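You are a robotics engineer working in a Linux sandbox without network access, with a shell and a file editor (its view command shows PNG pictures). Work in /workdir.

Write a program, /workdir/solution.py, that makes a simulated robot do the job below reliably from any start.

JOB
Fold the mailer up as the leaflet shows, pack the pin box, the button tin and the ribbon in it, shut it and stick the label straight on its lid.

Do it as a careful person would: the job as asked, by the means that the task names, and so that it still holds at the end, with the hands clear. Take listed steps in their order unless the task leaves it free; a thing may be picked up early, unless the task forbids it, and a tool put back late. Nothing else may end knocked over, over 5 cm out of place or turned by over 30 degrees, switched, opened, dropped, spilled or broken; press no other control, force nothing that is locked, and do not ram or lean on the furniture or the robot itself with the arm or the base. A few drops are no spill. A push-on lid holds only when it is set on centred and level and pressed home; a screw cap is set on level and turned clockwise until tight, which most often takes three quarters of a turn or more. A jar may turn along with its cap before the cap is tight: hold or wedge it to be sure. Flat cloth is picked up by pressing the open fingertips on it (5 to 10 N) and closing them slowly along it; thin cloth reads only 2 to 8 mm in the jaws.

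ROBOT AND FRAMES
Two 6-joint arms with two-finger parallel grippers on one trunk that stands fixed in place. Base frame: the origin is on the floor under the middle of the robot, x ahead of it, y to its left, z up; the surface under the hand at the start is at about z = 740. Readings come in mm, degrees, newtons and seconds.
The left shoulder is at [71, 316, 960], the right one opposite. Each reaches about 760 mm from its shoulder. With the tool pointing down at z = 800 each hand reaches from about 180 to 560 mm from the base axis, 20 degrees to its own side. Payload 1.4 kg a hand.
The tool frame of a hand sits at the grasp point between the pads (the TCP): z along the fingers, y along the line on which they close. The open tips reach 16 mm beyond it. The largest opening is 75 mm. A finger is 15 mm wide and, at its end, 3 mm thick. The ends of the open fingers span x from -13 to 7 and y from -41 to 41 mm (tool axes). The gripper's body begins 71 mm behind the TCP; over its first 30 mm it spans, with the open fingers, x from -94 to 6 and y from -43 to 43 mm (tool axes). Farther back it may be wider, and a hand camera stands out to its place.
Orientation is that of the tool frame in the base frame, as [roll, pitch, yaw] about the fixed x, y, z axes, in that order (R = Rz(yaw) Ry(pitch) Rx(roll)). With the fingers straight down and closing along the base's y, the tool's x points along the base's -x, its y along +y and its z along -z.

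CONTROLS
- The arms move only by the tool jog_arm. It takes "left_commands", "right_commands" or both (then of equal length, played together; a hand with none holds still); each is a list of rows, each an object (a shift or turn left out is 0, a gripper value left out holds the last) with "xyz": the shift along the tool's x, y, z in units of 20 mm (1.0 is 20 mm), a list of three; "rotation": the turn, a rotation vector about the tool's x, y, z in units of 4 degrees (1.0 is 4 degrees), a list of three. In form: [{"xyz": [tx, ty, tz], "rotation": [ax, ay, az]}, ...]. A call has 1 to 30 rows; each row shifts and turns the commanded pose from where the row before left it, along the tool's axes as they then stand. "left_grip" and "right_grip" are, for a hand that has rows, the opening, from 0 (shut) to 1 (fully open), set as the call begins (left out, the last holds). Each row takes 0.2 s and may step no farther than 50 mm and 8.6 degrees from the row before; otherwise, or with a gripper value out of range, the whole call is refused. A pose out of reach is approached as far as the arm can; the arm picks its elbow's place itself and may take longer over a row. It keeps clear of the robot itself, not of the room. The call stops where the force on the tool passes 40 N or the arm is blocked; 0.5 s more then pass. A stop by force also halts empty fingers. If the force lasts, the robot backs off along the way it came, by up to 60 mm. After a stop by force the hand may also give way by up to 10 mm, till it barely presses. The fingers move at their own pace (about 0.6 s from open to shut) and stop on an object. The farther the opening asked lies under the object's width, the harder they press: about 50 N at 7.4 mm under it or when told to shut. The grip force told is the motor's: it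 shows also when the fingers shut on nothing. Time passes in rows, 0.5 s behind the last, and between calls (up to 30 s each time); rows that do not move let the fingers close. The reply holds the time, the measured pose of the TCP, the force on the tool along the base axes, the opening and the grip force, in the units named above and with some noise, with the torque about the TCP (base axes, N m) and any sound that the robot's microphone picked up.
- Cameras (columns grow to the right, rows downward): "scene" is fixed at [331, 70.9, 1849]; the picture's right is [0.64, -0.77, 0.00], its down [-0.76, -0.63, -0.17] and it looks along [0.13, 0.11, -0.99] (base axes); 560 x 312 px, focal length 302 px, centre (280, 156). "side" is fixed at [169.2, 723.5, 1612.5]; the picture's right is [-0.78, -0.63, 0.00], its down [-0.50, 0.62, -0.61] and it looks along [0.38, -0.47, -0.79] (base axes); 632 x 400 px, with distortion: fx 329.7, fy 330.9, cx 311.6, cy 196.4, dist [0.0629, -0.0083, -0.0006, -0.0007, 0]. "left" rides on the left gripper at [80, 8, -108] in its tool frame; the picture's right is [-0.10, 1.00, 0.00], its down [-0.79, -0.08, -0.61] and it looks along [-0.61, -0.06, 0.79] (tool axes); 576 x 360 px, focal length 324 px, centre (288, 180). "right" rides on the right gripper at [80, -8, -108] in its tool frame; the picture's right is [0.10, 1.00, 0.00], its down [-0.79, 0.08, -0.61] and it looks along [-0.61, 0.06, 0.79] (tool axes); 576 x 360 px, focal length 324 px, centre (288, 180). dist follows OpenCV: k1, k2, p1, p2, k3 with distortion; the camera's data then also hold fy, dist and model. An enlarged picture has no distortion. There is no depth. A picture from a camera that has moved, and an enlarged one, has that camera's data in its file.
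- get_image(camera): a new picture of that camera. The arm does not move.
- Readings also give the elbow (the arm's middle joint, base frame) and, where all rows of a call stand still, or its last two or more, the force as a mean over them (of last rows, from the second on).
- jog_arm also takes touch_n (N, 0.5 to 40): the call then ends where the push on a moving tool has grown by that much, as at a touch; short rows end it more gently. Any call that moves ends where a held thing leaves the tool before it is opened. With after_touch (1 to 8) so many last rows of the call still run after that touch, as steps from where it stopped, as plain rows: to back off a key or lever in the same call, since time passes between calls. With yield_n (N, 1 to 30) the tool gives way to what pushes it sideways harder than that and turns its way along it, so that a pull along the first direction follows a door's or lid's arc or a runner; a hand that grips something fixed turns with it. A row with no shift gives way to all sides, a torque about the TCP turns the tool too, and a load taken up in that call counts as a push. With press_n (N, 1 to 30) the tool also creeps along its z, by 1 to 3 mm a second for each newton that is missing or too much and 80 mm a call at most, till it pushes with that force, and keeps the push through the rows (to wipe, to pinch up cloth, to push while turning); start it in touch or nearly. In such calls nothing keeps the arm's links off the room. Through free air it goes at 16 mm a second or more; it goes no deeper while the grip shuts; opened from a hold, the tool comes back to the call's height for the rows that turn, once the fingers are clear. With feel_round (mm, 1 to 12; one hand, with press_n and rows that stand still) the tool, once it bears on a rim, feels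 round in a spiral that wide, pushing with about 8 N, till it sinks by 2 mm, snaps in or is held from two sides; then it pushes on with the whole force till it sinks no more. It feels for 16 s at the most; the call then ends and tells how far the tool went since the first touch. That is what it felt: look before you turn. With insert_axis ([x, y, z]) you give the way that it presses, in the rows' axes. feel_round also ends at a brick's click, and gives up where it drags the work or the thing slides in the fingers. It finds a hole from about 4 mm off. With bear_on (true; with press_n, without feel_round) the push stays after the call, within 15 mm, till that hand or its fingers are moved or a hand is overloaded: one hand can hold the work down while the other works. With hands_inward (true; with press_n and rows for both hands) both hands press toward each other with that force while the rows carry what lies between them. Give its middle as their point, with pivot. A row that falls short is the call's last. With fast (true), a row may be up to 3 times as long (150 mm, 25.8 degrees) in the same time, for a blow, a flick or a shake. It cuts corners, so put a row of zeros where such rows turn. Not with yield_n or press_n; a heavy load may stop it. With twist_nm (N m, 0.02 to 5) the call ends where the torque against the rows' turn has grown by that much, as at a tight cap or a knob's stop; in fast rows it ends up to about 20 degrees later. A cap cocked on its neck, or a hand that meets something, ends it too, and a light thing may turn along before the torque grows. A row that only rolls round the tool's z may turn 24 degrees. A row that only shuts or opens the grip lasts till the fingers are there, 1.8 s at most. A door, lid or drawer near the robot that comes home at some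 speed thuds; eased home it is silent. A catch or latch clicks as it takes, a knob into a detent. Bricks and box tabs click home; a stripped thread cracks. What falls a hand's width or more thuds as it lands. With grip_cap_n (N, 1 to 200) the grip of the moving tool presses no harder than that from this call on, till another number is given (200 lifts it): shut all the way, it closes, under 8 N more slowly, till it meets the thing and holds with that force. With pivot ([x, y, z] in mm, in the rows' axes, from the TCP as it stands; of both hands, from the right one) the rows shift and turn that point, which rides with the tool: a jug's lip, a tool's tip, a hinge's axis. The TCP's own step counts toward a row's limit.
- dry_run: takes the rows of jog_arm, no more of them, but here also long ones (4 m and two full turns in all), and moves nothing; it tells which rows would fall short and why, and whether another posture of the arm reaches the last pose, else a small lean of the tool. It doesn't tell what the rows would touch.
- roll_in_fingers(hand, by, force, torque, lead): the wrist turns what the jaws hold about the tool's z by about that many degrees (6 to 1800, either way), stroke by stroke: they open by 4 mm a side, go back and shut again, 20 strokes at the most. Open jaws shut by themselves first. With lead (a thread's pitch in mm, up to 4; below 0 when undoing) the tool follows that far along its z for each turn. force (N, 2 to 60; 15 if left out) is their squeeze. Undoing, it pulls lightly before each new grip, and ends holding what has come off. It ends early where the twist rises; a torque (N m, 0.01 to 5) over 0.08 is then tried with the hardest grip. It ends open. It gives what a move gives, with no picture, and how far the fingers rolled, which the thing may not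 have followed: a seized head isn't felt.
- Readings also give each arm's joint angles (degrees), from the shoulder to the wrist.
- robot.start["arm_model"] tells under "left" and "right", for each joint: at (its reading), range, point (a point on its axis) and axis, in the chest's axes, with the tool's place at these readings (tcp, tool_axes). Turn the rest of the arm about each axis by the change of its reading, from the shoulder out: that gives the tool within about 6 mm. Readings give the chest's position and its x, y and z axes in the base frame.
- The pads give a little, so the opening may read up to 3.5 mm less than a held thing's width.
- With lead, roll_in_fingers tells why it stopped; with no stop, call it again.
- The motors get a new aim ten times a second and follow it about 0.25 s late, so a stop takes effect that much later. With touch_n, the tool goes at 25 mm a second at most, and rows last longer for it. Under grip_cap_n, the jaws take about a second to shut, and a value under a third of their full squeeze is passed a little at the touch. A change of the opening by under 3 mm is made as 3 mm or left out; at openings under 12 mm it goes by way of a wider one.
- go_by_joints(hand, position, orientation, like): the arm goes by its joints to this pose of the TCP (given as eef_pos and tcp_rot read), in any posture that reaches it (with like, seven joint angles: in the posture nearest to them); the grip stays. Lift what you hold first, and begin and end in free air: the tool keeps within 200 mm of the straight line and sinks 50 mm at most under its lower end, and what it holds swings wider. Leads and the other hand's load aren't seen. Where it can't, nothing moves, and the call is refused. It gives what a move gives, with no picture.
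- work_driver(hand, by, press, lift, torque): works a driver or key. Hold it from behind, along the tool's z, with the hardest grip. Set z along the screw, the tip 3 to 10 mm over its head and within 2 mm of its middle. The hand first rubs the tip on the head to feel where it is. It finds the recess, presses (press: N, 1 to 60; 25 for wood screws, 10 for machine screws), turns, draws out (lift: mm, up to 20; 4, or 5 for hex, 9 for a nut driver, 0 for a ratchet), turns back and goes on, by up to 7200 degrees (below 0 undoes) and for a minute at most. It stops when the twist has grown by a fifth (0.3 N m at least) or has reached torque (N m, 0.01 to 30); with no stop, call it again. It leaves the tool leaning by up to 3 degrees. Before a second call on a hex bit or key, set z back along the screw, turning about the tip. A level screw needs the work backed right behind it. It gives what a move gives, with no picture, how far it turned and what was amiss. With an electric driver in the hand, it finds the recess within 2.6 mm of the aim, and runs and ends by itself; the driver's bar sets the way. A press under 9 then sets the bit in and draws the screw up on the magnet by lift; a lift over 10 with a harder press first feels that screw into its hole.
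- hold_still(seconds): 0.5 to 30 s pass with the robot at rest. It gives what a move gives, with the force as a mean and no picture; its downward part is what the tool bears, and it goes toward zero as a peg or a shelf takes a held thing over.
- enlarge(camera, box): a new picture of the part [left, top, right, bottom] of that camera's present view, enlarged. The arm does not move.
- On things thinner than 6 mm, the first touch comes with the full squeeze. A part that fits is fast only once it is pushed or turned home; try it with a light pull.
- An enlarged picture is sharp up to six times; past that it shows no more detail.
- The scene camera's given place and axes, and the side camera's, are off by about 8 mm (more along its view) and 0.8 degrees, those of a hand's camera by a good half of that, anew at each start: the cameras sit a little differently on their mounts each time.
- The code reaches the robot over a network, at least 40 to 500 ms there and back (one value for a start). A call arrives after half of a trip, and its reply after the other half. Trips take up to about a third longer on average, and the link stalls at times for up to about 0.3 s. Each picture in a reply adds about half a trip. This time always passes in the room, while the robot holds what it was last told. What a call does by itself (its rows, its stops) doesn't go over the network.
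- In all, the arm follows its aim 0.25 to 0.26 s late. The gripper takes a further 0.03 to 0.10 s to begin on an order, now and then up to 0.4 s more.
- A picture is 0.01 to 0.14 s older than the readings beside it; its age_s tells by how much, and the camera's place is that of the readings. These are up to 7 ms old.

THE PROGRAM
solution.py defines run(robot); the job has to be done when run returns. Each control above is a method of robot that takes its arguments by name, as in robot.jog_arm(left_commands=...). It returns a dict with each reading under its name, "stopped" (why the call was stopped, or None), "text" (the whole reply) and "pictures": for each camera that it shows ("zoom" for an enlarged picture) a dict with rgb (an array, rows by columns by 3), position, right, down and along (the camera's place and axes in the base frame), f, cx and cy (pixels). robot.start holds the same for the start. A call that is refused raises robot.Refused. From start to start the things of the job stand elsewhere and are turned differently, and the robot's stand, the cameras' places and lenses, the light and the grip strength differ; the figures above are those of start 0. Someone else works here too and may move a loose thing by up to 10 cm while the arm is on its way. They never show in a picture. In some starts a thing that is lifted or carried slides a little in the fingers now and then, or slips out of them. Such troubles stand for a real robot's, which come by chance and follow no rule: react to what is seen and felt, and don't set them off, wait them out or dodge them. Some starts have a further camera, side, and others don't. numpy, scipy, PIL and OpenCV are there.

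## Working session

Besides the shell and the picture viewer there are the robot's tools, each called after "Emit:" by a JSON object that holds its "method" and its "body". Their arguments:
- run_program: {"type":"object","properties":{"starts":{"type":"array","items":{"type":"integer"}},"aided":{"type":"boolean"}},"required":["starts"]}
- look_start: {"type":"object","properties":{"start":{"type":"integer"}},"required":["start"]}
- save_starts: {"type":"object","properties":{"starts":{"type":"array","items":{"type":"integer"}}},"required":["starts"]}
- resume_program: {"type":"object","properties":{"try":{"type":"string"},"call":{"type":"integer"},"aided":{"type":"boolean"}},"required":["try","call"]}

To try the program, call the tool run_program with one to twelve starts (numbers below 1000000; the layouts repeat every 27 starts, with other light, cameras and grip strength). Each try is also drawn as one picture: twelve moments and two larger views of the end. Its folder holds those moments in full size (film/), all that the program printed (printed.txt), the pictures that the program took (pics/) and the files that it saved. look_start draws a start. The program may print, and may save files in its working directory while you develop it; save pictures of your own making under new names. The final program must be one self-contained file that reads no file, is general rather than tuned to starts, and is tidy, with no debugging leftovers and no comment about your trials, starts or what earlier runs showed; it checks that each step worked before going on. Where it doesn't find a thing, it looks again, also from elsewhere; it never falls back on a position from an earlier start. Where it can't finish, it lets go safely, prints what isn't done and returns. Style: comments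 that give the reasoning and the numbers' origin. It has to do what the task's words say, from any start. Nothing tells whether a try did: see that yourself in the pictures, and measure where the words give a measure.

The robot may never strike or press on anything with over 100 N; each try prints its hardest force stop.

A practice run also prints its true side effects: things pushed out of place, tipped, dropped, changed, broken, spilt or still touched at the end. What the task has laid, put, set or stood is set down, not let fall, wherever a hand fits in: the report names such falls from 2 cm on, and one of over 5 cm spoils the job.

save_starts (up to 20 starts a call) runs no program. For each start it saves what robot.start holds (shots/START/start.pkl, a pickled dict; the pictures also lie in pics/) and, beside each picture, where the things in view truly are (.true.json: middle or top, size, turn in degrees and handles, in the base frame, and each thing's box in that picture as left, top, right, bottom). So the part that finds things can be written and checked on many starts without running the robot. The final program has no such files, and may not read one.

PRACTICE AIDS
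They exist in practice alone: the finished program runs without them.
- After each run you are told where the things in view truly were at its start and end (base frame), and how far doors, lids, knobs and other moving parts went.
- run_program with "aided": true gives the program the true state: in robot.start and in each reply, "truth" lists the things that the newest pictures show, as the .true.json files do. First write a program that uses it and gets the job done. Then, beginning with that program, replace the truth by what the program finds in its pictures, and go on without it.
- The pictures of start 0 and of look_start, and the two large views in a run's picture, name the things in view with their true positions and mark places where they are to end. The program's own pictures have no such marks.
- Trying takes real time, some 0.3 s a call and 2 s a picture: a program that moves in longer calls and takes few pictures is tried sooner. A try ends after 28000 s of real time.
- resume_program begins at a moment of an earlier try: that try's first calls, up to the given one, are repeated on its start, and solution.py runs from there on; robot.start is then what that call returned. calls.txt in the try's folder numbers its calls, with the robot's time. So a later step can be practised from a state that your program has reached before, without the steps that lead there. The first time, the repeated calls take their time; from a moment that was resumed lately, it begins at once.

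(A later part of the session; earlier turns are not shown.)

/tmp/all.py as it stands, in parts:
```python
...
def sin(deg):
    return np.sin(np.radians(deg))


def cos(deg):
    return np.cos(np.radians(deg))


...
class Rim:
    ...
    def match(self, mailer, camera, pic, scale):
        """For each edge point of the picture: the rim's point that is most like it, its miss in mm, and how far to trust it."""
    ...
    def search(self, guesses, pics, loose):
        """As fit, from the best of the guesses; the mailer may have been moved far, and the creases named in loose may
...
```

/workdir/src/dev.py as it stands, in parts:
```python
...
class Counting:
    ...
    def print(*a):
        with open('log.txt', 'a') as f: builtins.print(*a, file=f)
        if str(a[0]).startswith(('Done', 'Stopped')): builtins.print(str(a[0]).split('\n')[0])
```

```bash
cd /workdir && cat src/arm.py src/dev.py; cat dry.py
```

```text
# ---------------------------------------------------------------------------------------------- the arms

TIP = 16.0                                      # the fingertips lie this far beyond the TCP
FLEX = vec(0, 0.05, 0.05, 0.75, 0.55, 0)        # degrees that each joint sags, unseen by its motor, per N m of weight
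GIVE = vec(0.06, 0.06, 0.06, 0.42, 0.42, 0.42)  # the same per N m of push, from pressing a fingertip on the table
STICK = vec(0.28, 0.65, 0.45, 0.38, 0.40, 0.45)  # degrees by which friction lets each joint trail its aim
STIFF = vec(80, 80, 80, 10, 10, 10)             # N m per radian between a joint and its aim


class Arm:
    """One arm. Poses are those of the point between the fingertips, where it truly is (see calibrate)."""

    def __init__(self, name, start):
        self.name = name
        self.side = 1 if name == 'right' else -1
        self.chain = Chain(start['arm_model'][name], np.array(start['chest position']))
        self.offset = np.zeros(6)               # error of each motor's zero, degrees
        self.base = np.eye(4)                   # error of the place where it is bolted on
        self.read(start)
        self.mount = inv(self.reading) @ Picture(start['pictures'][name]).T
        self.grip = 1.0
        self.load = 0                           # how far beyond the fingertips the middle of a carried thing lies
        self.contact = np.zeros(3)              # where the hand pushes, from between the fingertips in tool axes
        self.resync()

    def read(self, reply):
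        n = self.name
        self.reading = pose(reply[n + '_eef_pos'], Rot.from_euler('xyz', reply[n + '_tcp_rot'], degrees=True).as_matrix())
        self.q = self.chain.ik(self.reading, np.array(reply[n + '_joint angles'])[Chain.REAL])[0]
        self.force = np.array(reply.get(n + '_mean force', reply[n + '_force']))
        self.width = reply[n + '_width']

    def resync(self):
        """The robot takes its present pose as its aim at the start and after a stop."""
        self.sent, self.aim_q, self.lead = self.reading.copy(), self.q.copy(), np.zeros(6)
        self.wanted = self.q.copy()
        self.push = np.zeros(3)                 # force that the fingertips are to put on what they touch, N

    def corrected(self, errors):
        """Offset, mount and base with these errors, six for each."""
        shoulder = pose(self.chain.point[0])
        return errors[:6], self.mount @ nudge(errors[6:12]), shoulder @ nudge(errors[12:]) @ inv(shoulder)

    def bend(self, q):
        return self.offset + FLEX * self.chain.weight(q)

    def tool(self, q):
        return self.base @ self.chain.fk(q + self.bend(q))

    def tips(self, q):
        return self.tool(q) @ pose(TIP * Z)

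    @property
    def torque(self):
        """What the joints put on the things touched, from how far they trail their aims (N m)."""
        return STIFF * np.radians(self.wanted - self.q)

    @property
    def felt(self):
        """The force that the fingertip puts on what it touches. The joints with the least friction count most."""
        T, ax, pt = self.chain.joints(self.q)
        doubt = STIFF * np.radians(STICK)
        return np.linalg.lstsq(cross(ax, apply(T, TIP * Z + self.contact) - pt) / 1000 / doubt[:, None], self.torque / doubt, rcond=None)[0]

    @property
    def now(self):
        return self.tips(self.q - GIVE * self.torque)

    @property
    def aim(self):
        return self.tips(self.aim_q)

    def follow(self, T, q, lever=200):
        """Motor angles near q that put the fingertips at T, and the error left."""
        true, left = self.chain.ik(inv(self.base) @ T @ pose(-TIP * Z), q + self.bend(q), lever)
        return true - self.bend(true - self.offset), left

    def solve(self, T):
        """As follow, but from any posture; joints at their very ends count as error."""
        best = None
        for seed in [self.aim_q] + [vec(self.aim_q[0], 30, 85, 35, 90, roll) for roll in (0, 85, -85)]:
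            q, left = self.follow(T, seed)
            left += max(0, 1.5 - self.room(q))
            if best is None or left < best[1]:
                best = q, left
            if left < 0.5:
                break
        return best

    def watching(self, target, place):
        """Motor angles that bring the camera near place and show it the target clear of the fingers, 15 degrees off its axis."""
        def misses(q):
            camera = self.tool(q) @ self.mount
            return np.r_[camera[:3, 3] - place, 2000 * (unit(apply(inv(camera), target)) - vec(0, -sin(15), cos(15))), 0.05 * q]
        return least_squares(misses, vec(-30, 0, 95, 70, 55, -70), bounds=(self.chain.lo + 6, self.chain.hi - 6), max_nfev=25).x

    def room(self, q):
        return np.min(np.r_[q - self.chain.lo, self.chain.hi - q])

    def row(self, q, fast=False):
        """The jog row toward q. Each joint is aimed ahead by its friction, in the way that it last moved."""
        if len(q) > 6:
            q, self.push = q[:6], q[6:]
        self.lead = np.clip(self.lead + 6 * (q - self.aim_q), -STICK, STICK)
        self.aim_q = q
        return self.send(fast)

    def strained(self, q, push, contact):
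        """The angles to aim the soft joints at, so that they stand at q and push with that force."""
        T, ax, pt = self.chain.joints(q)
        return q + cross(ax, apply(T, TIP * Z + contact) - pt) @ push / 1000 * (np.degrees(1 / STIFF) + GIVE)

    def force_for(self, shift):
        """By how much the push has to grow to shift a free fingertip that far."""
        T, ax, pt = self.chain.joints(self.q)
        J = cross(ax, apply(T, TIP * Z + self.contact) - pt)
        return np.linalg.solve(J.T / STIFF @ J / 1000, shift)

    def send(self, fast=False):
        self.wanted = self.strained(self.aim_q, self.push, self.contact)
        T = self.chain.fk(np.clip(self.wanted + self.lead, self.chain.lo + 0.3, self.chain.hi - 0.3))
        d, a = gap(self.sent, T)
        T = between(self.sent, T, min(1, (3 if fast else 1) / max(d / 49.5, a / 8.5, 0.1)))
        D, self.sent = inv(self.sent) @ T, T
        return {'xyz': (D[:3, 3] / 20).tolist(), 'rotation': (np.degrees(rotvec(D[:3, :3])) / 4).tolist()}


class Body:
    """Both arms and the cameras."""

    def __init__(self, robot):
        self.robot = robot
        self.left, self.right = Arm('left', robot.start), Arm('right', robot.start)
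        self.arms = (self.left, self.right)
        self.overhead = Picture(robot.start['pictures']['scene']).T
        self.heard = ''

    def other(self, arm):
        return self.left if arm is self.right else self.right

    def take(self, reply):
        for arm in self.arms:
            arm.read(reply)
        self.heard += ''.join(line for line in reply['text'].splitlines() if line.startswith('heard'))
        return reply

    def play(self, paths, **options):
        """Run the paths {arm: motor angles} together.

        Card that springs out of the jaws stops a call, and so may the jolt when it gives under a push; then go on."""
        n, first, jolts = max(map(len, paths.values())), 0, 0
        while first < n:
            args, last = dict(options), min(n, first + 30)
            for arm, path in paths.items():
                args[arm.name + '_commands'] = [arm.row(path[min(i, len(path) - 1)], options.get('fast')) for i in range(first, last)]
                args[arm.name + '_grip'] = arm.grip
            reply = self.take(self.robot.jog_arm(**args))
            stop = re.search(r'row (\d+) \((\w+) hand\): the (held thing|force)', reply['text'])
            jolts += bool(stop) and stop[3] == 'force'
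            if stop and (stop[3] != 'force' or jolts < 3 and np.linalg.norm(getattr(self, stop[2]).push) > 10):
                self.anchor(*self.arms)
                paths = {arm: paths.get(arm, [arm.aim_q]) for arm in self.arms}
                last, n = first + int(stop[1]) - 1, n + 2
            elif reply['stopped'] or 'out of reach' in reply['text']:
                self.anchor(*self.arms)
                for arm in self.arms:
                    arm.resync()
                raise Trouble('an arm was stopped on its way')
            first = last

    def anchor(self, *arms):
        """After a stop the robot aims at wherever it was just then. Rows are relative, so give it a known aim."""
        for arm in arms:
            arm.sent = arm.reading
            self.take(self.robot.go_by_joints(hand=arm.name, position=arm.sent[:3, 3].tolist(), like=np.insert(arm.q, 2, 0).tolist(),
                                              orientation=Rot.from_matrix(arm.sent[:3, :3]).as_euler('xyz', degrees=True).tolist()))

    def wait(self, seconds=0.5):
        self.take(self.robot.hold_still(seconds=seconds))

    def settle(self, *arms, within=0.8):
        """In free air: work off what friction has left between the fingertips and their aim."""
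        for _ in range(5):
            off = [arm for arm in arms if gap(arm.now, arm.aim)[0] > within]
            if not off:
                return
            for arm in off:
                miss = arm.aim_q - arm.q
                back = (miss * arm.lead < 0) & (np.abs(miss) > 0.07)
                arm.lead = np.clip(np.where(back, 0.8 * STICK * np.sign(miss), arm.lead + miss), -2.5, 2.5)
            self.take(self.robot.jog_arm(**{arm.name + '_commands': [arm.send(), {}] for arm in off}))

    def eye(self, camera):
        arm = getattr(self, camera, None)
        return arm.tool(arm.q) @ arm.mount if arm else self.overhead

    def look(self, camera, box=None):
        """A new picture, with the calibrated place of its camera."""
        arm = getattr(self, camera, None)
        if box is None:
            pic = Picture(self.robot.get_image(camera=camera)['pictures'][camera])
        else:
            pic = Picture(self.robot.enlarge(camera=camera, box=[int(round(b)) for b in box])['pictures']['zoom'])
        if arm:
            pic.q = arm.q.copy()
        pic.T = self.eye(camera)
        pic.doubts = vec(2, 2, 2, 0.5, 0.5, 0.5) if arm else np.full(6, 1e-3)     # mm and degrees that the camera may be off
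        return pic

    def close_up(self, camera, pts, margin=30):
        """An enlarged picture of these points and that many mm around them."""
        pic = Picture(self.robot.start['pictures'][camera])
        pic.T = self.eye(camera)
        px, pad = pic.pixels(pts), margin * pic.f / np.linalg.norm(pts.mean(0) - pic.T[:3, 3])
        half = pic.size * np.clip(((np.ptp(px, axis=0) / 2 + pad) / pic.size).max(), 1 / 12, 1 / 2)
        middle = np.clip((px.min(0) + px.max(0)) / 2, half, pic.size - half)
        return self.look(camera, np.r_[middle - half, middle + half])

import pickle, os, sys
DIGITS = 0; WANT = ['F', 'B']
np.set_printoptions(suppress=True, precision=1, linewidth=200)
class Counting:
    def __init__(self, robot): self.r, self.n, self.start, self.Refused = robot, 0, robot.start, robot.Refused
    def __getattr__(self, k):
        f = getattr(self.r, k)
        def g(**kw):
            self.n += 1
            self.last = f(**kw)
            for t in self.last.get('truth', []): TRUTH[t['name']] = t
            if k in ('jog_arm', 'hold_still', 'go_by_joints'):
                for l in self.last['text'].splitlines():
                    if not (l.startswith(('time', 'chest', 'stops so')) or 'joints allow' in l or any(l.split(':')[0].endswith(e) for e in ('eef_pos', 'tcp_rot', 'force', 'moment', 'width', 'angles', 'elbow'))): print(f'   ({self.n})', l[:250])
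            return self.last
        return g
def save(body, tag, **kw):
    r = body.robot; body.wait(); body.robot = None
    pickle.dump(dict(body=body.__dict__ and {k: v for k, v in body.__dict__.items() if k not in ('left', 'right', 'arms')}, left=body.left.__dict__ | {'chain': body.left.chain.__dict__}, right=body.right.__dict__ | {'chain': body.right.chain.__dict__}, n=r.n, start=r.start, **kw), open(f'{tag}.pkl', 'wb'))
    body.robot = r
    print('SAVED', tag, 'call', r.n)
def load(robot, path):
    d = pickle.load(open(path, 'rb'))
    r = Counting(robot); r.n = d['n']; r.start = d['start']
    body = Body(r); body.__dict__.update(d['body']); body.robot = r
    for a in body.arms:
        ch = a.chain; ch.__dict__.update(d[a.name]['chain']); a.__dict__.update(d[a.name]); a.chain = ch
    return body, d
SHORT = {'floor': 'tip', 'front wall': 'F', 'back wall': 'B', 'lid': 'LID', 'tuck flap': 'T', 'right front ear': 'rfe', 'left front ear': 'lfe', 'right back ear': 'rbe', 'left back ear': 'lbe', 'right outer wall': 'RO', 'left outer wall': 'LO', 'right wall top': 'RT', 'left wall top': 'LT', 'right inner wall': 'RI', 'left inner wall': 'LI', 'right lid wing': 'rw', 'left lid wing': 'lw'}
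def true_M(seen):
    a = seen['mailer']; ang = {k: seen['mailer ' + k]['now'] for k in PANELS if 'mailer ' + k in seen}
    def known(k): return k == 'floor' or (k in ang and known(PANELS[k].parent))
    ks = [k for k in ang if known(PANELS[k].parent)]; m = Mailer(np.eye(4), ang)
    def res(x):
        M = on_table(*x); out = [x - vec(*a['centre'][:2], a['yaw'])]
        for k in ks:
            F = M @ m.frames[PANELS[k].parent]; e = apply(inv(F), seen['mailer ' + k]['pivot']) - PANELS[k].hinge
            out.append([e @ PANELS[k].out] + ([e @ PANELS[k].axis] if 'ear' not in k and 'wing' not in k else []))
        return np.concatenate(out)
    return on_table(*least_squares(res, vec(*a['centre'][:2], a['yaw']), loss='soft_l1').x)
def whence(e):
    import traceback
    return '@' + '>'.join(f.name for f in traceback.extract_tb(e.__traceback__)[2:]) + ' ' + ([f.line for f in traceback.extract_tb(e.__traceback__)][-2:][0] or '')[:70]
def why(s, **kw):
    for k, v in kw.items(): s.why[k] = min(v, s.why.get(k, 99))
def note(what, *strokes):
    for s in strokes: print('  *', what, s.arm.name, s.side, str(getattr(s, 'info', {k: np.round(v).astype(int).tolist() for k, v in s.how.items()})).replace('\n', '').replace('.', '').replace('  ', '').replace("'", ''), ' '.join(f'{k}:{v:.0f}' for k, v in s.why.items() if v < 10))
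import time; T0 = time.time(); TRUTH = {}; CORR = np.eye(4); PEEK = True; STOP = None; RESUME = None; SURVEY = None
def announce(step): print(f'== {step.what} #{step.made} call {step.bench.body.robot.n} real {time.time() - T0:.0f} cpu {time.process_time():.0f}')
def angles_text(seen): return ' '.join(f"{v}={seen['mailer ' + k]['now']:.0f}" for k, v in SHORT.items() if 'mailer ' + k in seen and abs(seen['mailer ' + k]['now']) >= 1.5)
def peek(bench, tag, stroke=None, finger=0, at=(0, 30, 50), size=150):
    body, M = bench.body, bench.mailer.M; r = body.robot; s = ''
    if stroke: tag += f' tip {bench.fingertip(stroke, finger)} w {stroke.arm.width} f {M[:3, :3].T @ stroke.arm.felt * vec(stroke.side, 1, 1)}'
    if PEEK:
        cam = 'side' if 'side' in r.start['pictures'] else 'scene'
        pic = Picture(r.start['pictures'][cam]); p = apply(M, at)
        c = pic.pixels(p); s = size * pic.f / np.linalg.norm(p - pic.T[:3, 3]); k = pic.size[0] / pic.size[1]
        rep = r.enlarge(camera=cam, box=[int(v) for v in np.clip([c[0] - s * k, c[1] - s, c[0] + s * k, c[1] + s], 0, np.tile(pic.size, 2))])
        seen = {t['name']: t for t in rep.get('truth', [])}; s = angles_text(seen)
        if 'mailer' in seen:
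            m = seen['mailer']; e = inv(M) @ CORR @ true_M(seen); s += f" | M {e[0, 3]:.1f} {e[1, 3]:.1f} {heading(e[:, 0]):.1f}" + (f" tilt {m['tilt']}" if m['tilt'] else '')
    print(f'  [{r.n}] {tag}: {s}', body.heard[-40:])
def lpeek(bench, stroke, tag): peek(bench, tag, stroke, size=80)
def true_things(th, C=np.eye(4)):
    at = lambda n, z=0: C @ shifted(on_table(*th[n]['centre'][:2], th[n]['yaw']), z * Z)
    out = {n: Thing(at(n, 8), ITEMS[n], 3) for n in ITEMS}
    a, b = (vec(*th[n]['centre']) for n in ('button tin', 'ribbon'))
    out['board'] = Thing(C @ on_table(*(a + b)[:2] / 2, heading(b - a) + 90), (100, 230, 8), 4)
    out['feeder'] = Thing(at('label') @ pose(31 * Y), SIZES['feeder'])
    return out
def things_of(i, C=np.eye(4)):
    import json, glob
    return true_things({t['name']: t for t in json.load(open(glob.glob(f'/workdir/shots/{i}/pics/*scene.true.json')[0]))['things']}, C)
def true_mailer(guess):
    return Mailer(CORR @ true_M(TRUTH), {**guess.angles, 'floor': TRUTH['mailer']['tilt'] or 0, **{k: TRUTH['mailer ' + k]['now'] for k in SHORT if 'mailer ' + k in TRUTH}})
def compare(m, t):
    e = inv(t.M) @ m.M
    return f"err {e[0, 3]:.1f} {e[1, 3]:.1f} {heading(e[:, 0]):.1f} | " + ' '.join(f'{v}={m.angles[k]:.0f}' + (f'({t.angles[k]:.0f})' if abs(m.angles[k] - t.angles[k]) > 2.5 else '') for k, v in SHORT.items() if max(abs(m.angles[k]), abs(t.angles[k])) > 3)
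def slim(p): return {k: v for k, v in p.__dict__.items() if k not in ('edges', 'evidence', 'logs')}
def surveyed(bench, guesses, loose, pics, share):
    t = true_mailer(bench.mailer) if 'mailer' in TRUTH else bench.mailer; n = bench.body.robot.n
    pickle.dump(dict(guess=(guesses[0].M, guesses[0].angles), others=[g.angles for g in guesses[1:]], true=(t.M, t.angles), found=(bench.mailer.M, bench.mailer.angles), loose=loose, pics=[slim(p) for p in pics]), open(f'v{n:04d}.pkl', 'wb'))
    text = compare(bench.mailer, t)
    print(f'  <{n}> {share:.2f} at {bench.mailer.M[:2, 3].round()} {heading(bench.mailer.M[:, 0]):.0f}', text if len(pics) > 2 else text.split('|')[0])
    for k in [k for k in TRUTH if k.startswith('mailer ')]: del TRUTH[k]
def inspected(bench, name, camera, outline, x, score):
    T, t, e = outline.placed(x), TRUTH.get('parts board' if name == 'board' else name), ''
    if t: e = f"err {(T[:3, 3] - apply(CORR, t['centre']))[:2]} {wrap(heading(T[:, 0]) - t['yaw'] - heading(CORR[:, 0]), 180) * (not outline.round):.1f}"
    pickle.dump(dict(name=name, F=outline.F, x=x, pic=slim(outline.pic), true=t and apply(CORR, t['centre'])), open(f'i{bench.body.robot.n:04d}.pkl', 'wb'))
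    print(f'  ({bench.body.robot.n}) {name} {camera} {score:.2f} at {T[:3, 3].round()} by {x}', e)
def calibrated(bench, pic, m):
    global CORR
    if 'mailer' in TRUTH: CORR = bench.mailer.M @ inv(true_M(TRUTH))
    print('scene', round(RIM.agreement(bench.mailer, [bench.body.overhead], [pic], 2) / len(pic.edges[0]), 2), (inv(pic.T) @ bench.body.overhead)[:3, 3], 'corr', apply(CORR, bench.mailer.M[:3, 3]) - bench.mailer.M[:3, 3], round(heading(CORR[:, 0]), 2))
def checkpoint(bench, steps):
    k = len(leaflet(bench)[:STOP]) - len(steps); f = lambda d: {n: (t.T, t.size, t.berth) for n, t in d.items()}
    save(bench.body, f'k{k:02d}', k=k, M=bench.mailer.M, angles=bench.mailer.angles, things=f(bench.things), packed=f(bench.packed), table=bench.table, span=bench.span, corr=CORR)
def begin_dev(bench, robot):
    global CORR, get_ready
    if not RESUME: return bench, 0
    body, d = load(robot.r, '/workdir/runs/' + RESUME); bench = Bench(body); bench.ground = TABLE
    bench.mailer, bench.table, CORR = Mailer(d['M'], d['angles']), d['table'], d['corr']
    bench.things, bench.packed = ({n: Thing(*v) for n, v in d[k].items()} for k in ('things', 'packed'))
    bench.span = d['span']
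    if SURVEY:
        bench.mailer = Mailer(*pickle.load(open(f"/workdir/runs/{RESUME.split('/')[0]}/v{SURVEY:04d}.pkl", 'rb'))['found'])
        body.robot.n = SURVEY; body.wait(); body.anchor(*body.arms)
        for a in body.arms: a.resync()
    get_ready = lambda bench: None
    return bench, d['k']
def to_log():
    import builtins
    global print
    def print(*a):
        with open('log.txt', 'a') as f: builtins.print(*a, file=f)
        if str(a[0]).startswith(('Done', 'Stopped')): builtins.print(str(a[0]).split('\n')[0])
import sys,io,contextlib,os,time,pickle,multiprocessing as mp
os.environ['OMP_NUM_THREADS']='1'
exec(compile(open('/workdir/solution.py').read(),'solution.py','exec'))
os.makedirs('/tmp/dry',exist_ok=True); os.chdir('/tmp/dry')
LAY=pickle.load(open('/workdir/lay.pkl','rb')); rng=np.random.default_rng(int(os.environ.get('SEED',0)))
class Fake:
    class Refused(Exception): pass
    def __init__(s,i): s.start=pickle.load(open(f'/workdir/shots/{i}/start.pkl','rb')); s.i=i; s.rows=0; s.hold=2.3
    def rep(s):
        r={'stopped':None,'text':'heard click','time':0}
        for a in s.bench.body.arms:
            T=a.chain.fk(a.aim_q);a.wanted=a.aim_q;n=a.name
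            r.update({n+'_eef_pos':T[:3,3],n+'_tcp_rot':Rot.from_matrix(T[:3,:3]).as_euler('xyz',degrees=True),n+'_joint angles':np.insert(a.aim_q,2,0),n+'_force':np.zeros(3),n+'_width':max(s.hold,a.grip*75)})
        return r
    def jog_arm(s,**k):
        s.rows+=len(k.get('left_commands') or k['right_commands'])+3
        if 'grip_cap_n' in k: s.hold=s.w if k['grip_cap_n']==GENTLE else 2.3
        return s.rep()
    def hold_still(s,**k): return s.rep()
class Counting(Counting):
    def __getattr__(s,k): s.n+=1; return getattr(s.r,k)
def get_ready(b):
    f=b.body.robot.r; f.bench=b; M,b.table,foot=LAY[f.i]; b.mailer=Mailer(M); b.things=things_of(f.i)
    b.things['leaflet']=Thing(foot@pose(10*Y,turn(X,-25)),(520,10,330),16)
    b.widen(*[y for y in range(-900,900,10) if b.on_top(450,y)],*b.things['feeder'].T[1,3]+(-150,150),*[b.things[n].T[1,3]+100 for n in ITEMS])
    b.rest(*b.body.arms)
    if os.environ.get('CAL'):
        for arm in b.body.arms:
            for q in view_postures(b,arm): b.travel(arm,q,75)
            b.rest(arm)
        list(b.viewpoints())
    b.ground=TABLE
def see(b,cams,loose=(),others=()):
    if 'lid' in loose and 'back wall' in loose:
        b.mailer=Mailer(b.mailer.M@pose(np.r_[rng.normal(size=2)*8,0],turn(Z,rng.normal()*5)),b.mailer.angles)
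    if len(cams)>2: print('  <>',b.mailer.M[:2,3].round(),round(heading(b.mailer.M[:,0])),compare(b.mailer,b.mailer).split('|')[1][:50])
    return 0,1
Bench.see=see
_go=Bench.go
def go(b,s,*keys,**k): b.body.robot.r.w=keys[0].width-1; return _go(b,s,*keys,**k)
Bench.go=go
Bench.inspect=lambda b,name,cam,T,*a: T
def find_label(b,likely): return b.standing('label',likely)
def peek(*a,**k): pass
to_log=lpeek=checkpoint=peek; RESUME=None; STOP=int(os.environ['STOP']) if 'STOP' in os.environ else None
def one(i):
    global rng; rng=np.random.default_rng([int(os.environ.get("SEED",0)),i]); out=io.StringIO(); t0=time.time(); f=Fake(i)
    with contextlib.redirect_stdout(out):
        try: run(f)
        except Exception: import traceback; print('Stopped',traceback.format_exc())
    s=out.getvalue(); open(f'/tmp/dry/{i}.txt','w').write(s)
    sc=[float(x) for x in re.findall(r'\* ([\d.]+) ',s)]
    return f"{i}: {time.time()-t0:.0f}s calls {f.bench.body.robot.n} sim {f.rows/5:.0f}s moves {s.count('* move')} tries {s.count('== ')} troubles {s.count('TROUBLE')} staged {s.count('staged')//2} "+' '.join(l[:140] for l in s.splitlines() if l.startswith('Stopped'))
if __name__=='__main__':
    ids=[int(a) for a in sys.argv[1:]] or range(27)
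    for r in mp.Pool(2).imap_unordered(one,ids): print(r,flush=True)
```

```bash
cd /workdir && grep -hE "^\s+\([0-9]+\) (pin box|button tin|ribbon|label) " runs/088_start{297,301,303,310,312,298,299}/log.txt | sed -E 's/^\s+\([0-9]+\) //' | python3 -c "
import sys,re,collections
d=collections.defaultdict(list)
for l in sys.stdin:
    m=re.match(r'(pin box|button tin|ribbon|label) (\w+) ([-\d.]+) at \[(.*?)\] by \[(.*?)\] ?(?:err \[(.*?)\])?',l)
    z=float(m[4].split()[2]); e=max(abs(float(v)) for v in m[6].split()) if m[6] else -1
    d[(m[1],'scene' if m[2]=='scene' else 'hand',int(z),'true' if e<9 else 'false')].append(float(m[3]))
for k in sorted(d): v=sorted(d[k]); print(k,len(v),v[0],v[len(v)//2],v[-1])
"; cat src/label.py src/lid.py
```

```text
('button tin', 'hand', 748, 'false') 1 0.07 0.07 0.07
('button tin', 'hand', 748, 'true') 6 0.65 0.67 0.72
('button tin', 'scene', 743, 'false') 5 0.13 0.14 0.15
('button tin', 'scene', 743, 'true') 12 0.48 0.64 0.68
('button tin', 'scene', 748, 'false') 1 0.05 0.05 0.05
('button tin', 'scene', 748, 'true') 23 0.6 0.64 0.67
('label', 'hand', 815, 'true') 5 0.89 0.89 0.89
('label', 'scene', 802, 'true') 10 0.88 0.89 0.9
('label', 'scene', 815, 'true') 12 0.81 0.88 0.89
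('label', 'scene', 863, 'true') 1 0.78 0.78 0.78
('label', 'scene', 865, 'true') 1 0.76 0.76 0.76
('label', 'scene', 866, 'true') 1 0.78 0.78 0.78
('label', 'scene', 867, 'true') 1 0.8 0.8 0.8
('label', 'scene', 869, 'true') 1 0.76 0.76 0.76
('pin box', 'hand', 740, 'false') 29 0.07 0.2 0.34
('pin box', 'hand', 740, 'true') 1 0.83 0.83 0.83
('pin box', 'hand', 748, 'false') 20 0.0 0.05 0.26
('pin box', 'hand', 748, 'true') 11 0.25 0.78 0.84
('pin box', 'scene', 740, 'false') 10 0.21 0.22 0.25
('pin box', 'scene', 740, 'true') 1 0.7 0.7 0.7
('pin box', 'scene', 743, 'false') 9 0.39 0.41 0.48
('pin box', 'scene', 743, 'true') 17 0.44 0.55 0.75
('pin box', 'scene', 748, 'false') 22 0.21 0.27 0.28
('pin box', 'scene', 748, 'true') 22 0.27 0.77 0.84
('ribbon', 'hand', 740, 'false') 1 0.53 0.53 0.53
('ribbon', 'hand', 748, 'false') 1 0.66 0.66 0.66
('ribbon', 'hand', 748, 'true') 4 0.6 0.79 0.82
('ribbon', 'scene', 740, 'false') 6 0.31 0.48 0.48
('ribbon', 'scene', 740, 'true') 3 0.82 0.82 0.82
('ribbon', 'scene', 743, 'false') 4 0.34 0.35 0.49
('ribbon', 'scene', 743, 'true') 8 0.29 0.67 0.69
('ribbon', 'scene', 748, 'false') 1 0.13 0.13 0.13
('ribbon', 'scene', 748, 'true') 26 0.78 0.84 0.84


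# ---------------------------------------------------------------------------------------------- the label

BITE = 13               # how far the jaws reach over the label's free end, of the 20 mm that overhang the feeder
DROOP = 4               # degrees by which it hangs below the line of the fingers


def by_label(F, y, z, dip, camera, width=0):
    """The fingers point along the label (its frame is F), dipping by dip; the arm does not reach it with level ones."""
    return Key(apply(F, (0, y, z)), F[:3, :3] @ turn(X, -dip) @ axes(Y, camera * X), width)


def on_label(arms, places, width, **ranges):
    """The fingertips press on the label at each of these places (v), lifting in between."""
    def make(toward, tilt, roll):
        R = lean(toward, tilt, toward + roll)
        downs = [Key((0, v, LID_TOP + 6 * sin(tilt)), R, width) for v in places]
        keys = [key for down in downs for key in (down.moved(9 * Z), down, down.moved(0, push=-12 * Z), down, down.moved(9 * Z))]
        return [keys[0].back(45)] + keys + [keys[-1].back(45)]

    return variants(arms, make, ['lid'], **ranges)


def label_on_lid(bench):
    """The label's pose on the lid, or None if it is not seen there."""
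    F = bench.mailer.M @ pose(LID_TOP * Z)
    for camera in ('scene', 'left', 'right'):
        T = bench.inspect('label', camera, F, 40)
        if T is not None:
            return inv(F) @ T


class LayLabel(Step):
    """One hand peels the label off the feeder and lays it on the lid, far end first. The other pins it down there,
    or its glue would keep it on the finger."""
    tries, laid = 3, False

    def done(self):
        return self.laid

    def look(self):
        super().look()
        self.laid = label_on_lid(self.bench) is not None

    def takes(self, T):
        def make(dip, camera, T=T):
            F = inv(self.bench.mailer.M) @ T
            opened = by_label(F, BITE - 40, 0, dip, camera, 30)
            return [opened.back(45), opened] + [by_label(F, BITE - 40 + y, z, dip, camera) for y, z in ((0, 0), (5, 25), (14, 50), (0, 90))]

        strokes = variants(self.bench.body.arms, make, ['feeder'], side=1, dip=around(30, 5, 0, 6), camera={1: 0, -1: 0.5})
        for stroke in strokes:
            stroke.cost += max(0, stroke.arm.side * T[1, 3] / 40)
        return strokes

    @staticmethod
    def plan_laying(arm, camera, bench):
        def make(dip, camera, slip=np.eye(4)):
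            F, free = pose(LID_TOP * Z), 80 - BITE
            touch = vec(38 - free * cos(dip + DROOP), free * sin(dip + DROOP))
            keys = [by_label(F, *place, dip, camera) for place in (touch + (0, 40), touch + (0, 8), touch, (BITE - 38, 19), (BITE - 41, 6))]
            keys = [key.moved(key.R @ slip[:3, 3], R=key.R @ slip[:3, :3]) for key in keys]
            return keys + [keys[-1].moved(vec(0, v, z), width=10) for v, z in ((0, 3), (-45, 8), (-50, 45))]

        def helpers(other):
            return on_label([other], (25, 2), 0, toward=around(35, 15, 2, 1), tilt=around(38, 8, 1, 1), roll=around(-40, 20, 1, 1))

        return bench.plan_pair(variants([arm], make, ['lid', 'front wall', 'tuck flap'], side=1, dip=around(35, 5, 1, 4), camera={camera: 0}), helpers)

    def attempt(self):
        bench = self.bench
        T = find_label(bench, bench.things['feeder'].T @ pose(-31 * Y))
        take, = strokes_of(bench.plan(self.takes(T)))
        lay, helper = make_room(bench, functools.partial(self.plan_laying, take.arm, take.how['camera']))
        take.revise()
        self.lay(lay, helper, self.peel(take, T))

    def peel(self, take, T):
        """Gives the label's pose in the tool's frame."""
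        bench, arm = self.bench, take.arm
        bench.rest(bench.body.other(arm))
        bench.approach(take)
        bench.body.settle(arm)
        T = bench.inspect('label', arm.name, T, 10, 10)
        if T is None:
            raise Moved('the label was moved')
        take.revise(T=T)
        _, around_it, shut, *peeling = take.keys
        bench.poise(take, around_it)
        bench.go(take, *[shut] * 4)
        bench.go(take, *peeling, mm=4)
        return inv(pose(0 * Z, axes(Y, take.how['camera'] * X))) @ pose(0 * Z, turn(X, -DROOP)) @ pose((40 - BITE) * Y)

    def lay(self, lay, helper, held):
        bench, arm = self.bench, lay.arm
        for _ in range(3):
            try:
                bench.begin(lay, load=40)
                break
            except Moved:
                lay, helper = strokes_of(self.plan_laying(arm, lay.how['camera'], bench))
        bench.body.settle(arm)
        # Against the teal lid the label shows well, and with that how it really sits in the jaws.
        seen = (bench.inspect('label', camera, arm.now @ held, 14, 25) for camera in ('scene', helper.arm.name))
        T = next((T for T in seen if T is not None), None)
        if T is None:
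            raise Trouble('the label is not in the jaws')
        lay.revise(slip=held @ inv(T) @ arm.now)
        bench.poise(lay, lay.keys[1])
        bench.go(lay, *lay.keys[2:5], mm=3)
        lpeek(bench, lay, 'down') #dev
        bench.approach(helper)
        bench.poise(helper, helper.keys[1])
        bench.go(helper, *helper.keys[2:9], mm=4)
        bench.go(lay, *[lay.keys[5]] * 3, lay.keys[6], mm=3)
        bench.go(lay, lay.keys[7])
        bench.go(helper, *helper.keys[9:], mm=8)


class PressLabel(Step):
    """Two fingertips press the label down from end to end."""
    tries, pressed, straight = 2, False, False

    def done(self):
        return self.pressed and self.straight

    def look(self):
        super().look()
        T = label_on_lid(self.bench)
        self.straight = T is not None and abs(wrap(heading(T[:, 0]), 180)) < 8 and np.hypot(*T[:2, 3]) < 15

    def plan(self, bench):
        return bench.plan(on_label(bench.body.arms, (34, 22, 10, -2, -14, -25, -33), 30, toward={-90: 0}, tilt=around(10, 8, 1, 2), roll={0: 0}))

    def do(self, stroke):
        self.bench.begin(stroke)
        self.bench.poise(stroke, stroke.keys[1])
        self.bench.go(stroke, *stroke.keys[2:], mm=8)
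        self.pressed = True


# ---------------------------------------------------------------------------------------------- shutting

class FoldWing(Step):
    """Shut fingers sweep a wing in. It has to stay within a few degrees of square, or it lands on the side wall or
    on the contents; its crease has no stop, so the last degrees are made in small steps."""
    NAME = 'right lid wing'

    def __init__(self, bench, arm):
        super().__init__(bench, f'fold the {arm.name} lid wing')
        self.arm, self.loose, self.most = arm, [on_side(self.NAME, arm.side)], 154

    def done(self):
        return self.bench.angle(self.NAME, self.arm.side) > 87 - self.made

    def plan(self, bench):
        lid = np.clip(bench.angle('lid'), 0, 20)
        held = bench.supposing(angles={'lid': lid})
        crease = Crease(held.mailer, self.NAME, self.arm.side, 157, depth=10)

        def make(first, last, tilt, roll):
            def at(deg, radius, share=0):
                toward = np.interp(deg, [0, self.most], [first, last])
                key = crease.key(deg, radius, lean(toward, tilt, toward + roll))
                return key.moved(0, push=share * key.push)
            behind = at(crease.rest, 40).moved(-16 * crease.outward(crease.rest + 90))
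            sweep = [at(deg, 41, 0.45) for deg in np.linspace(crease.rest, self.most - 6, 8)]
            home = [at(deg, radius).moved(0, angles={self.NAME: max(deg, 92)}) for deg, radius in ((125, 40), (95, 41), (65, 46))]
            return [behind.back(45), behind] + sweep + home + [home[-1].back(45)]

        strokes = variants([self.arm], make, [self.NAME], first=around(0, 10, 1, 1), last=around(-25, 10, 2, 1), tilt=around(60, 8, 2, 1), roll=around(0, 30, 3, 0))
        return held.plan_pair(strokes, lambda arm: by_lid(bench, arm, lid, 7))

    def do(self, stroke, holder):
        bench, keys = self.bench, stroke.keys
        with bench.gripped(holder):
            bench.approach(stroke)
            bench.poise(stroke, keys[1])
            bench.go(stroke, *keys[2:10], mm=10)
            self.most += 4
            Crease(bench.mailer, self.NAME, stroke.side, 157, depth=10).urge(bench, stroke, keys[9], self.most)
            bench.go(stroke, *keys[10:], mm=10)
            bench.expect({self.NAME: 93}, stroke.side)


def on_side_wall(arm):
    """Shut fingers press on the top of a side wall, leaning away from the lid's wing."""
    def make(v, toward, tilt):
        down = Key((92, v, 64 + 3 * sin(tilt)), lean(toward, tilt, toward - 90), 0).moved(-3 * cos(tilt) * X)
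        return [down.back(45).moved(10 * Z), down.moved(6 * Z), down, down.moved(0, push=-18 * Z, angles={'lid': 60})]

    return variants([arm], make, list(LATCHED) + ['right lid wing', 'lid'], v=around(-20, 12, 1, 1), toward=around(0, 12, 2, 0), tilt=around(45, 8, 1, 1))


class FoldFlap(Step):
    """The jaws turn the flap forward. The hand can go no lower than level, so the lid is bent back meanwhile."""
    loose = ('tuck flap', 'lid')

    def done(self):
        return self.bench.angle('tuck flap') > 62 - 3 * self.made

    def plan(self, bench):
        def make(u, slant, most):
            turned = [by_flap(u, 226, slant, -0.28 * deg, deg).moved(0, push=vec(0, 1, -2) * deg / 55) for deg in np.linspace(rest, most, 7)[1:]]
            first, last = by_flap(u, 226, slant, bench.angle('lid'), rest), by_flap(u, 226, slant, 0, stays(most))
            opened = [key.moved(0, width=30) for key in (first, last)]
            return [opened[0].back(55), opened[0], first] + turned + [last, opened[1], opened[1].back(50)]

        rest = bench.angle('tuck flap')
        strokes = variants(bench.body.arms, make, ['tuck flap'], u=around(10, 15, 0, 2), slant=around(8, 12, 0, 3), most=around(116, 8, 2, 0, 3))
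        return bench.plan_pair(strokes, on_side_wall)

    def do(self, stroke, holder):
        bench, keys = self.bench, stroke.keys
        with bench.pressed(holder):
            bench.approach(stroke)
            bench.poise(stroke, keys[1])
            bench.pinch(stroke, keys[2])
            bench.go(stroke, *keys[3:9], squeeze=CARD)
            bench.body.wait(SETTING)
            peek(bench, f'{keys[8].point}', stroke) #dev
            bench.go(stroke, keys[9], squeeze=CARD)
            bench.go(stroke, keys[10], *keys[10:])
            bench.expect(keys[-1].angles)


def astride(lid, flap, u, pitch, out=35):
    """One fingertip lies on the lid, 22 mm from the flap's crease, and the other that far out on the flap."""
    A, B = lid_frame(lid), lid_frame(lid, flap)
    a, b = apply(A, (u, 183, 0)), apply(B, (u, 205 + out, 0))
    roll = turn(X, max(-8, heading((a - b)[1:])))
    R = roll @ lean(0, pitch, 0)
    push = np.clip(lid / 20, 0, 2) * A[:3, 2] + max(0, flap - 70) / 20 * B[:3, 2]
    return Key(b + 6 * sin(pitch) * roll[:, 2], R, np.linalg.norm(a - b), finger_toward(R, -roll[:, 1]), push, {'lid': lid, 'tuck flap': flap})


def on_lid(lid, u, pitch, force):
    """The jaws are level, and the rear fingertip presses on the lid."""
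    F, R = lid_frame(lid), lean(0, pitch, 0)
    return Key(apply(F, (u, 183, 0)) + 6 * sin(pitch) * Z, R, 40, finger_toward(R, Y), force * F[:3, 2], {'lid': lid, 'tuck flap': 180 - lid})


class Shut(Step):
    """One finger brings the lid down while the other bends the flap in. The flap clears the front wall only when it is
    bent to 107 degrees, and reaches that wall with the lid at 57. A lid that is not tucked in springs up again."""
    loose, others, flush = ['lid'], [{'lid': lid, 'tuck flap': 72} for lid in (0, 25, 50)], False

    def done(self):
        return self.flush and self.bench.angle('lid') > 84

    def plan(self, bench):
        lid, flap = bench.angle('lid'), bench.angle('tuck flap')

        def make(**how):
            above = astride(lid, flap, out=28, **how).moved(8 * Z, push=0 * Z, width=62)
            keys = [above.moved(vec(0, -25, 50)), above, astride(max(lid, 8), 82, out=32, **how).moved(0, width=62)]
            steps = (20, 88), (32, 90), (44, 92), (45, 102), (46, 112), (47, 122), (55, 122), (63, 122)
            keys += [astride(max(lid, deg), bent, **how) for deg, bent in steps]
            home = [on_lid(max(lid, deg), force=force, **how) for deg, force in ((70, 3), (80, 4), (90, 5), (90, 14))]
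            return (keys if lid < 65 else [home[0].back(45), home[0].back(8)]) + home + [home[-1].moved(z * Z, push=0 * Z) for z in (0, 45)]

        strokes = variants(bench.body.arms, make, ['tuck flap', 'front wall', 'lid'], u=around(0, 20, 0, 2), pitch=around(30, 8, 2, 2))
        return bench.plan_pair(strokes, on_side_wall)

    def do(self, stroke, holder):
        bench, keys = self.bench, stroke.keys
        with bench.pressed(holder):
            bench.approach(stroke)
            bench.poise(stroke, keys[1])
            bench.go(stroke, keys[2], mm=8)
            if not bench.insist(stroke, *keys[3:-6], grip_cap_n=10):
                raise Trouble('the lid met something on its way down')
            for key in keys[-6:-2]:
                bench.go(stroke, key, mm=8)
            # A flap or wing that stood on the contents would leave the fingertip 9 mm higher.
            self.flush = bench.fingertip(stroke, key.finger)[2] < key.point[2] + 4.5
            peek(bench, f'{key.point} {key.push}', stroke, key.finger) #dev
            bench.go(stroke, *keys[-2:], mm=8)
            bench.expect({'lid': 90, 'tuck flap': 90})
```

```bash
cd /workdir && cat > swing.py <<'E'
import sys,re,glob,numpy as np
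for f in sorted(sum([glob.glob(f'runs/{a}*/log.txt') for a in sys.argv[1:]],[])):
    pos=None;cur=None
    for l in open(f):
        if l.startswith('== '): cur=dict(what=l[3:].split(' call')[0]) if 'fold up' in l else None
        if cur is not None:
            m=re.match(r'\s+\* [\d.]+ (\w+) (-?1) (.*)',l)
            if m: cur.update(arm=m[1],side=int(m[2]),info=re.sub(r'array|[\[\]\(\) ]','',m[3].split('))')[0]),pos=pos)
            m=re.search(r'held tip.* f (\[.*?\]): (.*) \| M (\S+) (\S+) (\S+)( tilt \S+)?',l)
            if m: cur['held']=' '.join(re.findall(r'\b(?:F|B|[rl][fb]e)=-?\d+',m[2])),[round(float(m[i])) for i in(3,4,5)],m[6] or ''
        m=re.match(r'\s+<\d+> \S+ at \[(.*?)\] (\S+) err.*\|(.*)',l)
        if m:
            pos=np.r_[[float(v) for v in m[1].split()],float(m[2])]
            if cur and 'held' in cur:
                a=np.radians(cur['pos'][2]);d=pos-cur['pos'];s=cur['side']
                print(f[5:].split('/')[0][-3:],cur['what'][12:13]+cur['what'][-1],cur['arm'][0],cur['info'].ljust(22),'held',np.array(cur['held'][1])*[s,1,s],cur['held'][2],'end',np.round([s*(np.cos(a)*d[0]+np.sin(a)*d[1]),-np.sin(a)*d[0]+np.cos(a)*d[1],s*d[2]]).astype(int),' '.join(re.findall(r'\b(?:F|B|tip)=-?\d+',m[3])));cur=None
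E
python3 swing.py 088
```

```text
297 b0 r 24,1,0,80,49,29        held [-16   6  -3]  tilt 1 end [-19   6  -3] B=40
297 b1 r 24,1,37,81,39,25       held [ 7 -6  3]  end [ 5 -5  3] B=40
297 b2 l 48,-1,52,160,24,-53    held [  0 -29  10]  end [-1 -2  1] B=81
297 f0 r 32,1,14,134,50,-33     held [ -2  41 -16]  end [-24 -60  22] F=75 B=78
297 b0 r 56,-1,77,160,5,-51     held [ -2 -17   5]  tilt 1 end [  6 -18   8] F=75 B=89
298 b0 l 24,1,6,83,44,30        held [ -3 -13   7]  end [-5 -8  5] B=40
298 b1 l 32,1,40,91,55,41       held [  7 -10   6]  end [ 5 -9  5] B=45
298 b2 l 56,-1,40,151,7,-49     held [-3 -8  1]  end [-6  8 -4] B=85
298 f0 r 40,-1,13,82,34,48      held [ 0 17 -5]  end [ 0 16 -5] F=44 B=78
298 f1 r 64,-1,44,124,32,-3     held [-2  5  1]  end [-2  3  0] F=72 B=78
298 b0 l 56,-1,78,160,-8,-50    held [ -2 -18   5]  tilt 2 end [  8 -14   8] F=72 B=88
299 b0 l 24,1,6,83,29,29        held [ -7 -10   2]  end [-8 -8  2] B=42
299 b1 l 56,-1,42,143,5,-37     held [-1 -3  0]  end [-3 -3 -1] B=82
299 f0 l 16,-1,1,45,43,50       held [-13   3   2]  end [-13   4   2] F=23 B=76
299 f2 l 56,-1,34,126,28,-6     held [ 1 22 -6]  end [ -8 -26  12] F=72 B=76
299 b0 l 56,-1,75,160,1,-55     held [  1 -31   8]  end [-4 12 -6] F=72 B=88
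301 b0 r 24,1,1,63,47,26        held [-5  0 -2]  end [-6  0 -1] B=30
301 b1 l 48,-1,36,142,24,-39    held [ -7 -20   4]  end [-11   3  -4] B=77
301 f0 r 16,-1,14,40,42,49      held [ 2 23 -6]  end [ 2 24 -7] F=15 B=69
301 f1 r 32,1,28,142,56,-34     held [  2  48 -12]  end [-14 -63  27] F=79 B=70
301 b0 r 56,-1,70,160,9,-54     held [  0 -11   4]  end [-2 11 -2] F=75 B=89
303 b0 l 16,1,12,73,30,44       held [  3 -13   4]  end [  3 -12   5] B=34
303 b1 l 24,1,34,79,28,28       held [ 0  0 -2]  end [ 1 -2  0] B=39
303 b2 l 32,1,40,91,52,38       held [ 17 -26  12]  tilt 1 end [ 13 -21   7] B=42
303 b3 l 56,-1,52,160,4,-52     held [  1 -27   7]  tilt 1 end [-4 10 -4] B=85
303 f0 l 8,-1,0,36,57,51        held [-11   2   2]  end [-11   3   1] F=14 B=82
303 f1 l 32,1,20,134,48,-34     held [ 0 16 -2]  end [ -5 -13   9] F=78 B=79
303 b0 l 56,-1,80,160,1,-55     held [  1 -26   5]  tilt 1 end [  8 -27   9] F=71 B=87
304 b0 l 16,1,0,71,52,39        held [-11   4  -4]  tilt 1 end [-12   4  -2] B=35
304 b1 l 24,1,35,80,35,28       held [ 3 -6  1]  end [ 3 -6  1] B=39
304 b2 l 24,1,39,82,29,29       held [ 2 -3  1]  end [ 3 -4  1] B=41
304 b3 l 56,-1,53,160,6,-50     held [ -2 -31  11]  tilt 1 end [ -9  23 -12] tip=1 B=85
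306 b0 r 24,1,13,82,55,28       held [  5 -26  17]  end [ -1 -17  12] B=37
306 b1 l 48,-1,42,152,24,-46    held [  1 -26   6]  end [ 1 -3  0] B=83
306 f0 r 32,1,12,143,42,-48     held [-7 29 -9]  end [-19 -65  26] F=79 B=76
306 b0 l 56,-1,74,160,-11,-53   held [  0 -24  10]  end [ 12 -28  16] F=80 B=87
307 b0 l 16,1,12,73,55,42       held [ 11 -32  14]  end [  8 -28  12] B=32
307 b1 l 24,1,32,83,43,29       held [  8 -19   7]  end [  6 -17   4] B=41
310 b0 r 24,1,0,80,55,28        held [-10   2  -2]  tilt 1 end [-11   2  -2] B=40
310 b1 r 56,-1,52,160,1,-62     held [ -3 -11   5]  end [ 3 -5  5] B=87
310 f0 r 16,-1,14,48,44,51      held [ 0 17 -5]  end [ 0 18 -5] F=19 B=81
310 f1 r 32,1,31,134,45,-37     held [-6 24 -4]  end [-16 -46  21] F=77 B=80
310 b0 r 56,-1,80,160,-3,-52    held [-4 -9  4]  tilt 2 end [ 14 -27  18] F=75 B=89
312 b0 l 8,1,12,64,31,52        held [ -2 -10   3]  end [ -2 -11   5] B=29
312 b1 l 24,1,30,82,43,29       held [  5 -13   4]  end [  5 -13   4] B=39
312 b2 l 24,1,40,83,31,31       held [-1  1 -1]  tilt 1 end [ 0  2 -1] B=41
312 b3 l 40,-1,54,160,19,-50    held [  0 -34   6]  tilt 1 end [ -1 -11   1] B=86
312 f0 l 40,-1,14,74,34,41      held [-2 18 -6]  end [-2 17 -5] F=37 B=81
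312 f1 l 64,-1,38,116,32,-2     held [-6 13  0]  end [-2  8 -2] F=68 B=80
312 b0 l 56,-1,81,160,-9,-51    held [ -2 -10   3]  tilt 3 end [ 10 -22  11] F=67 B=89
```

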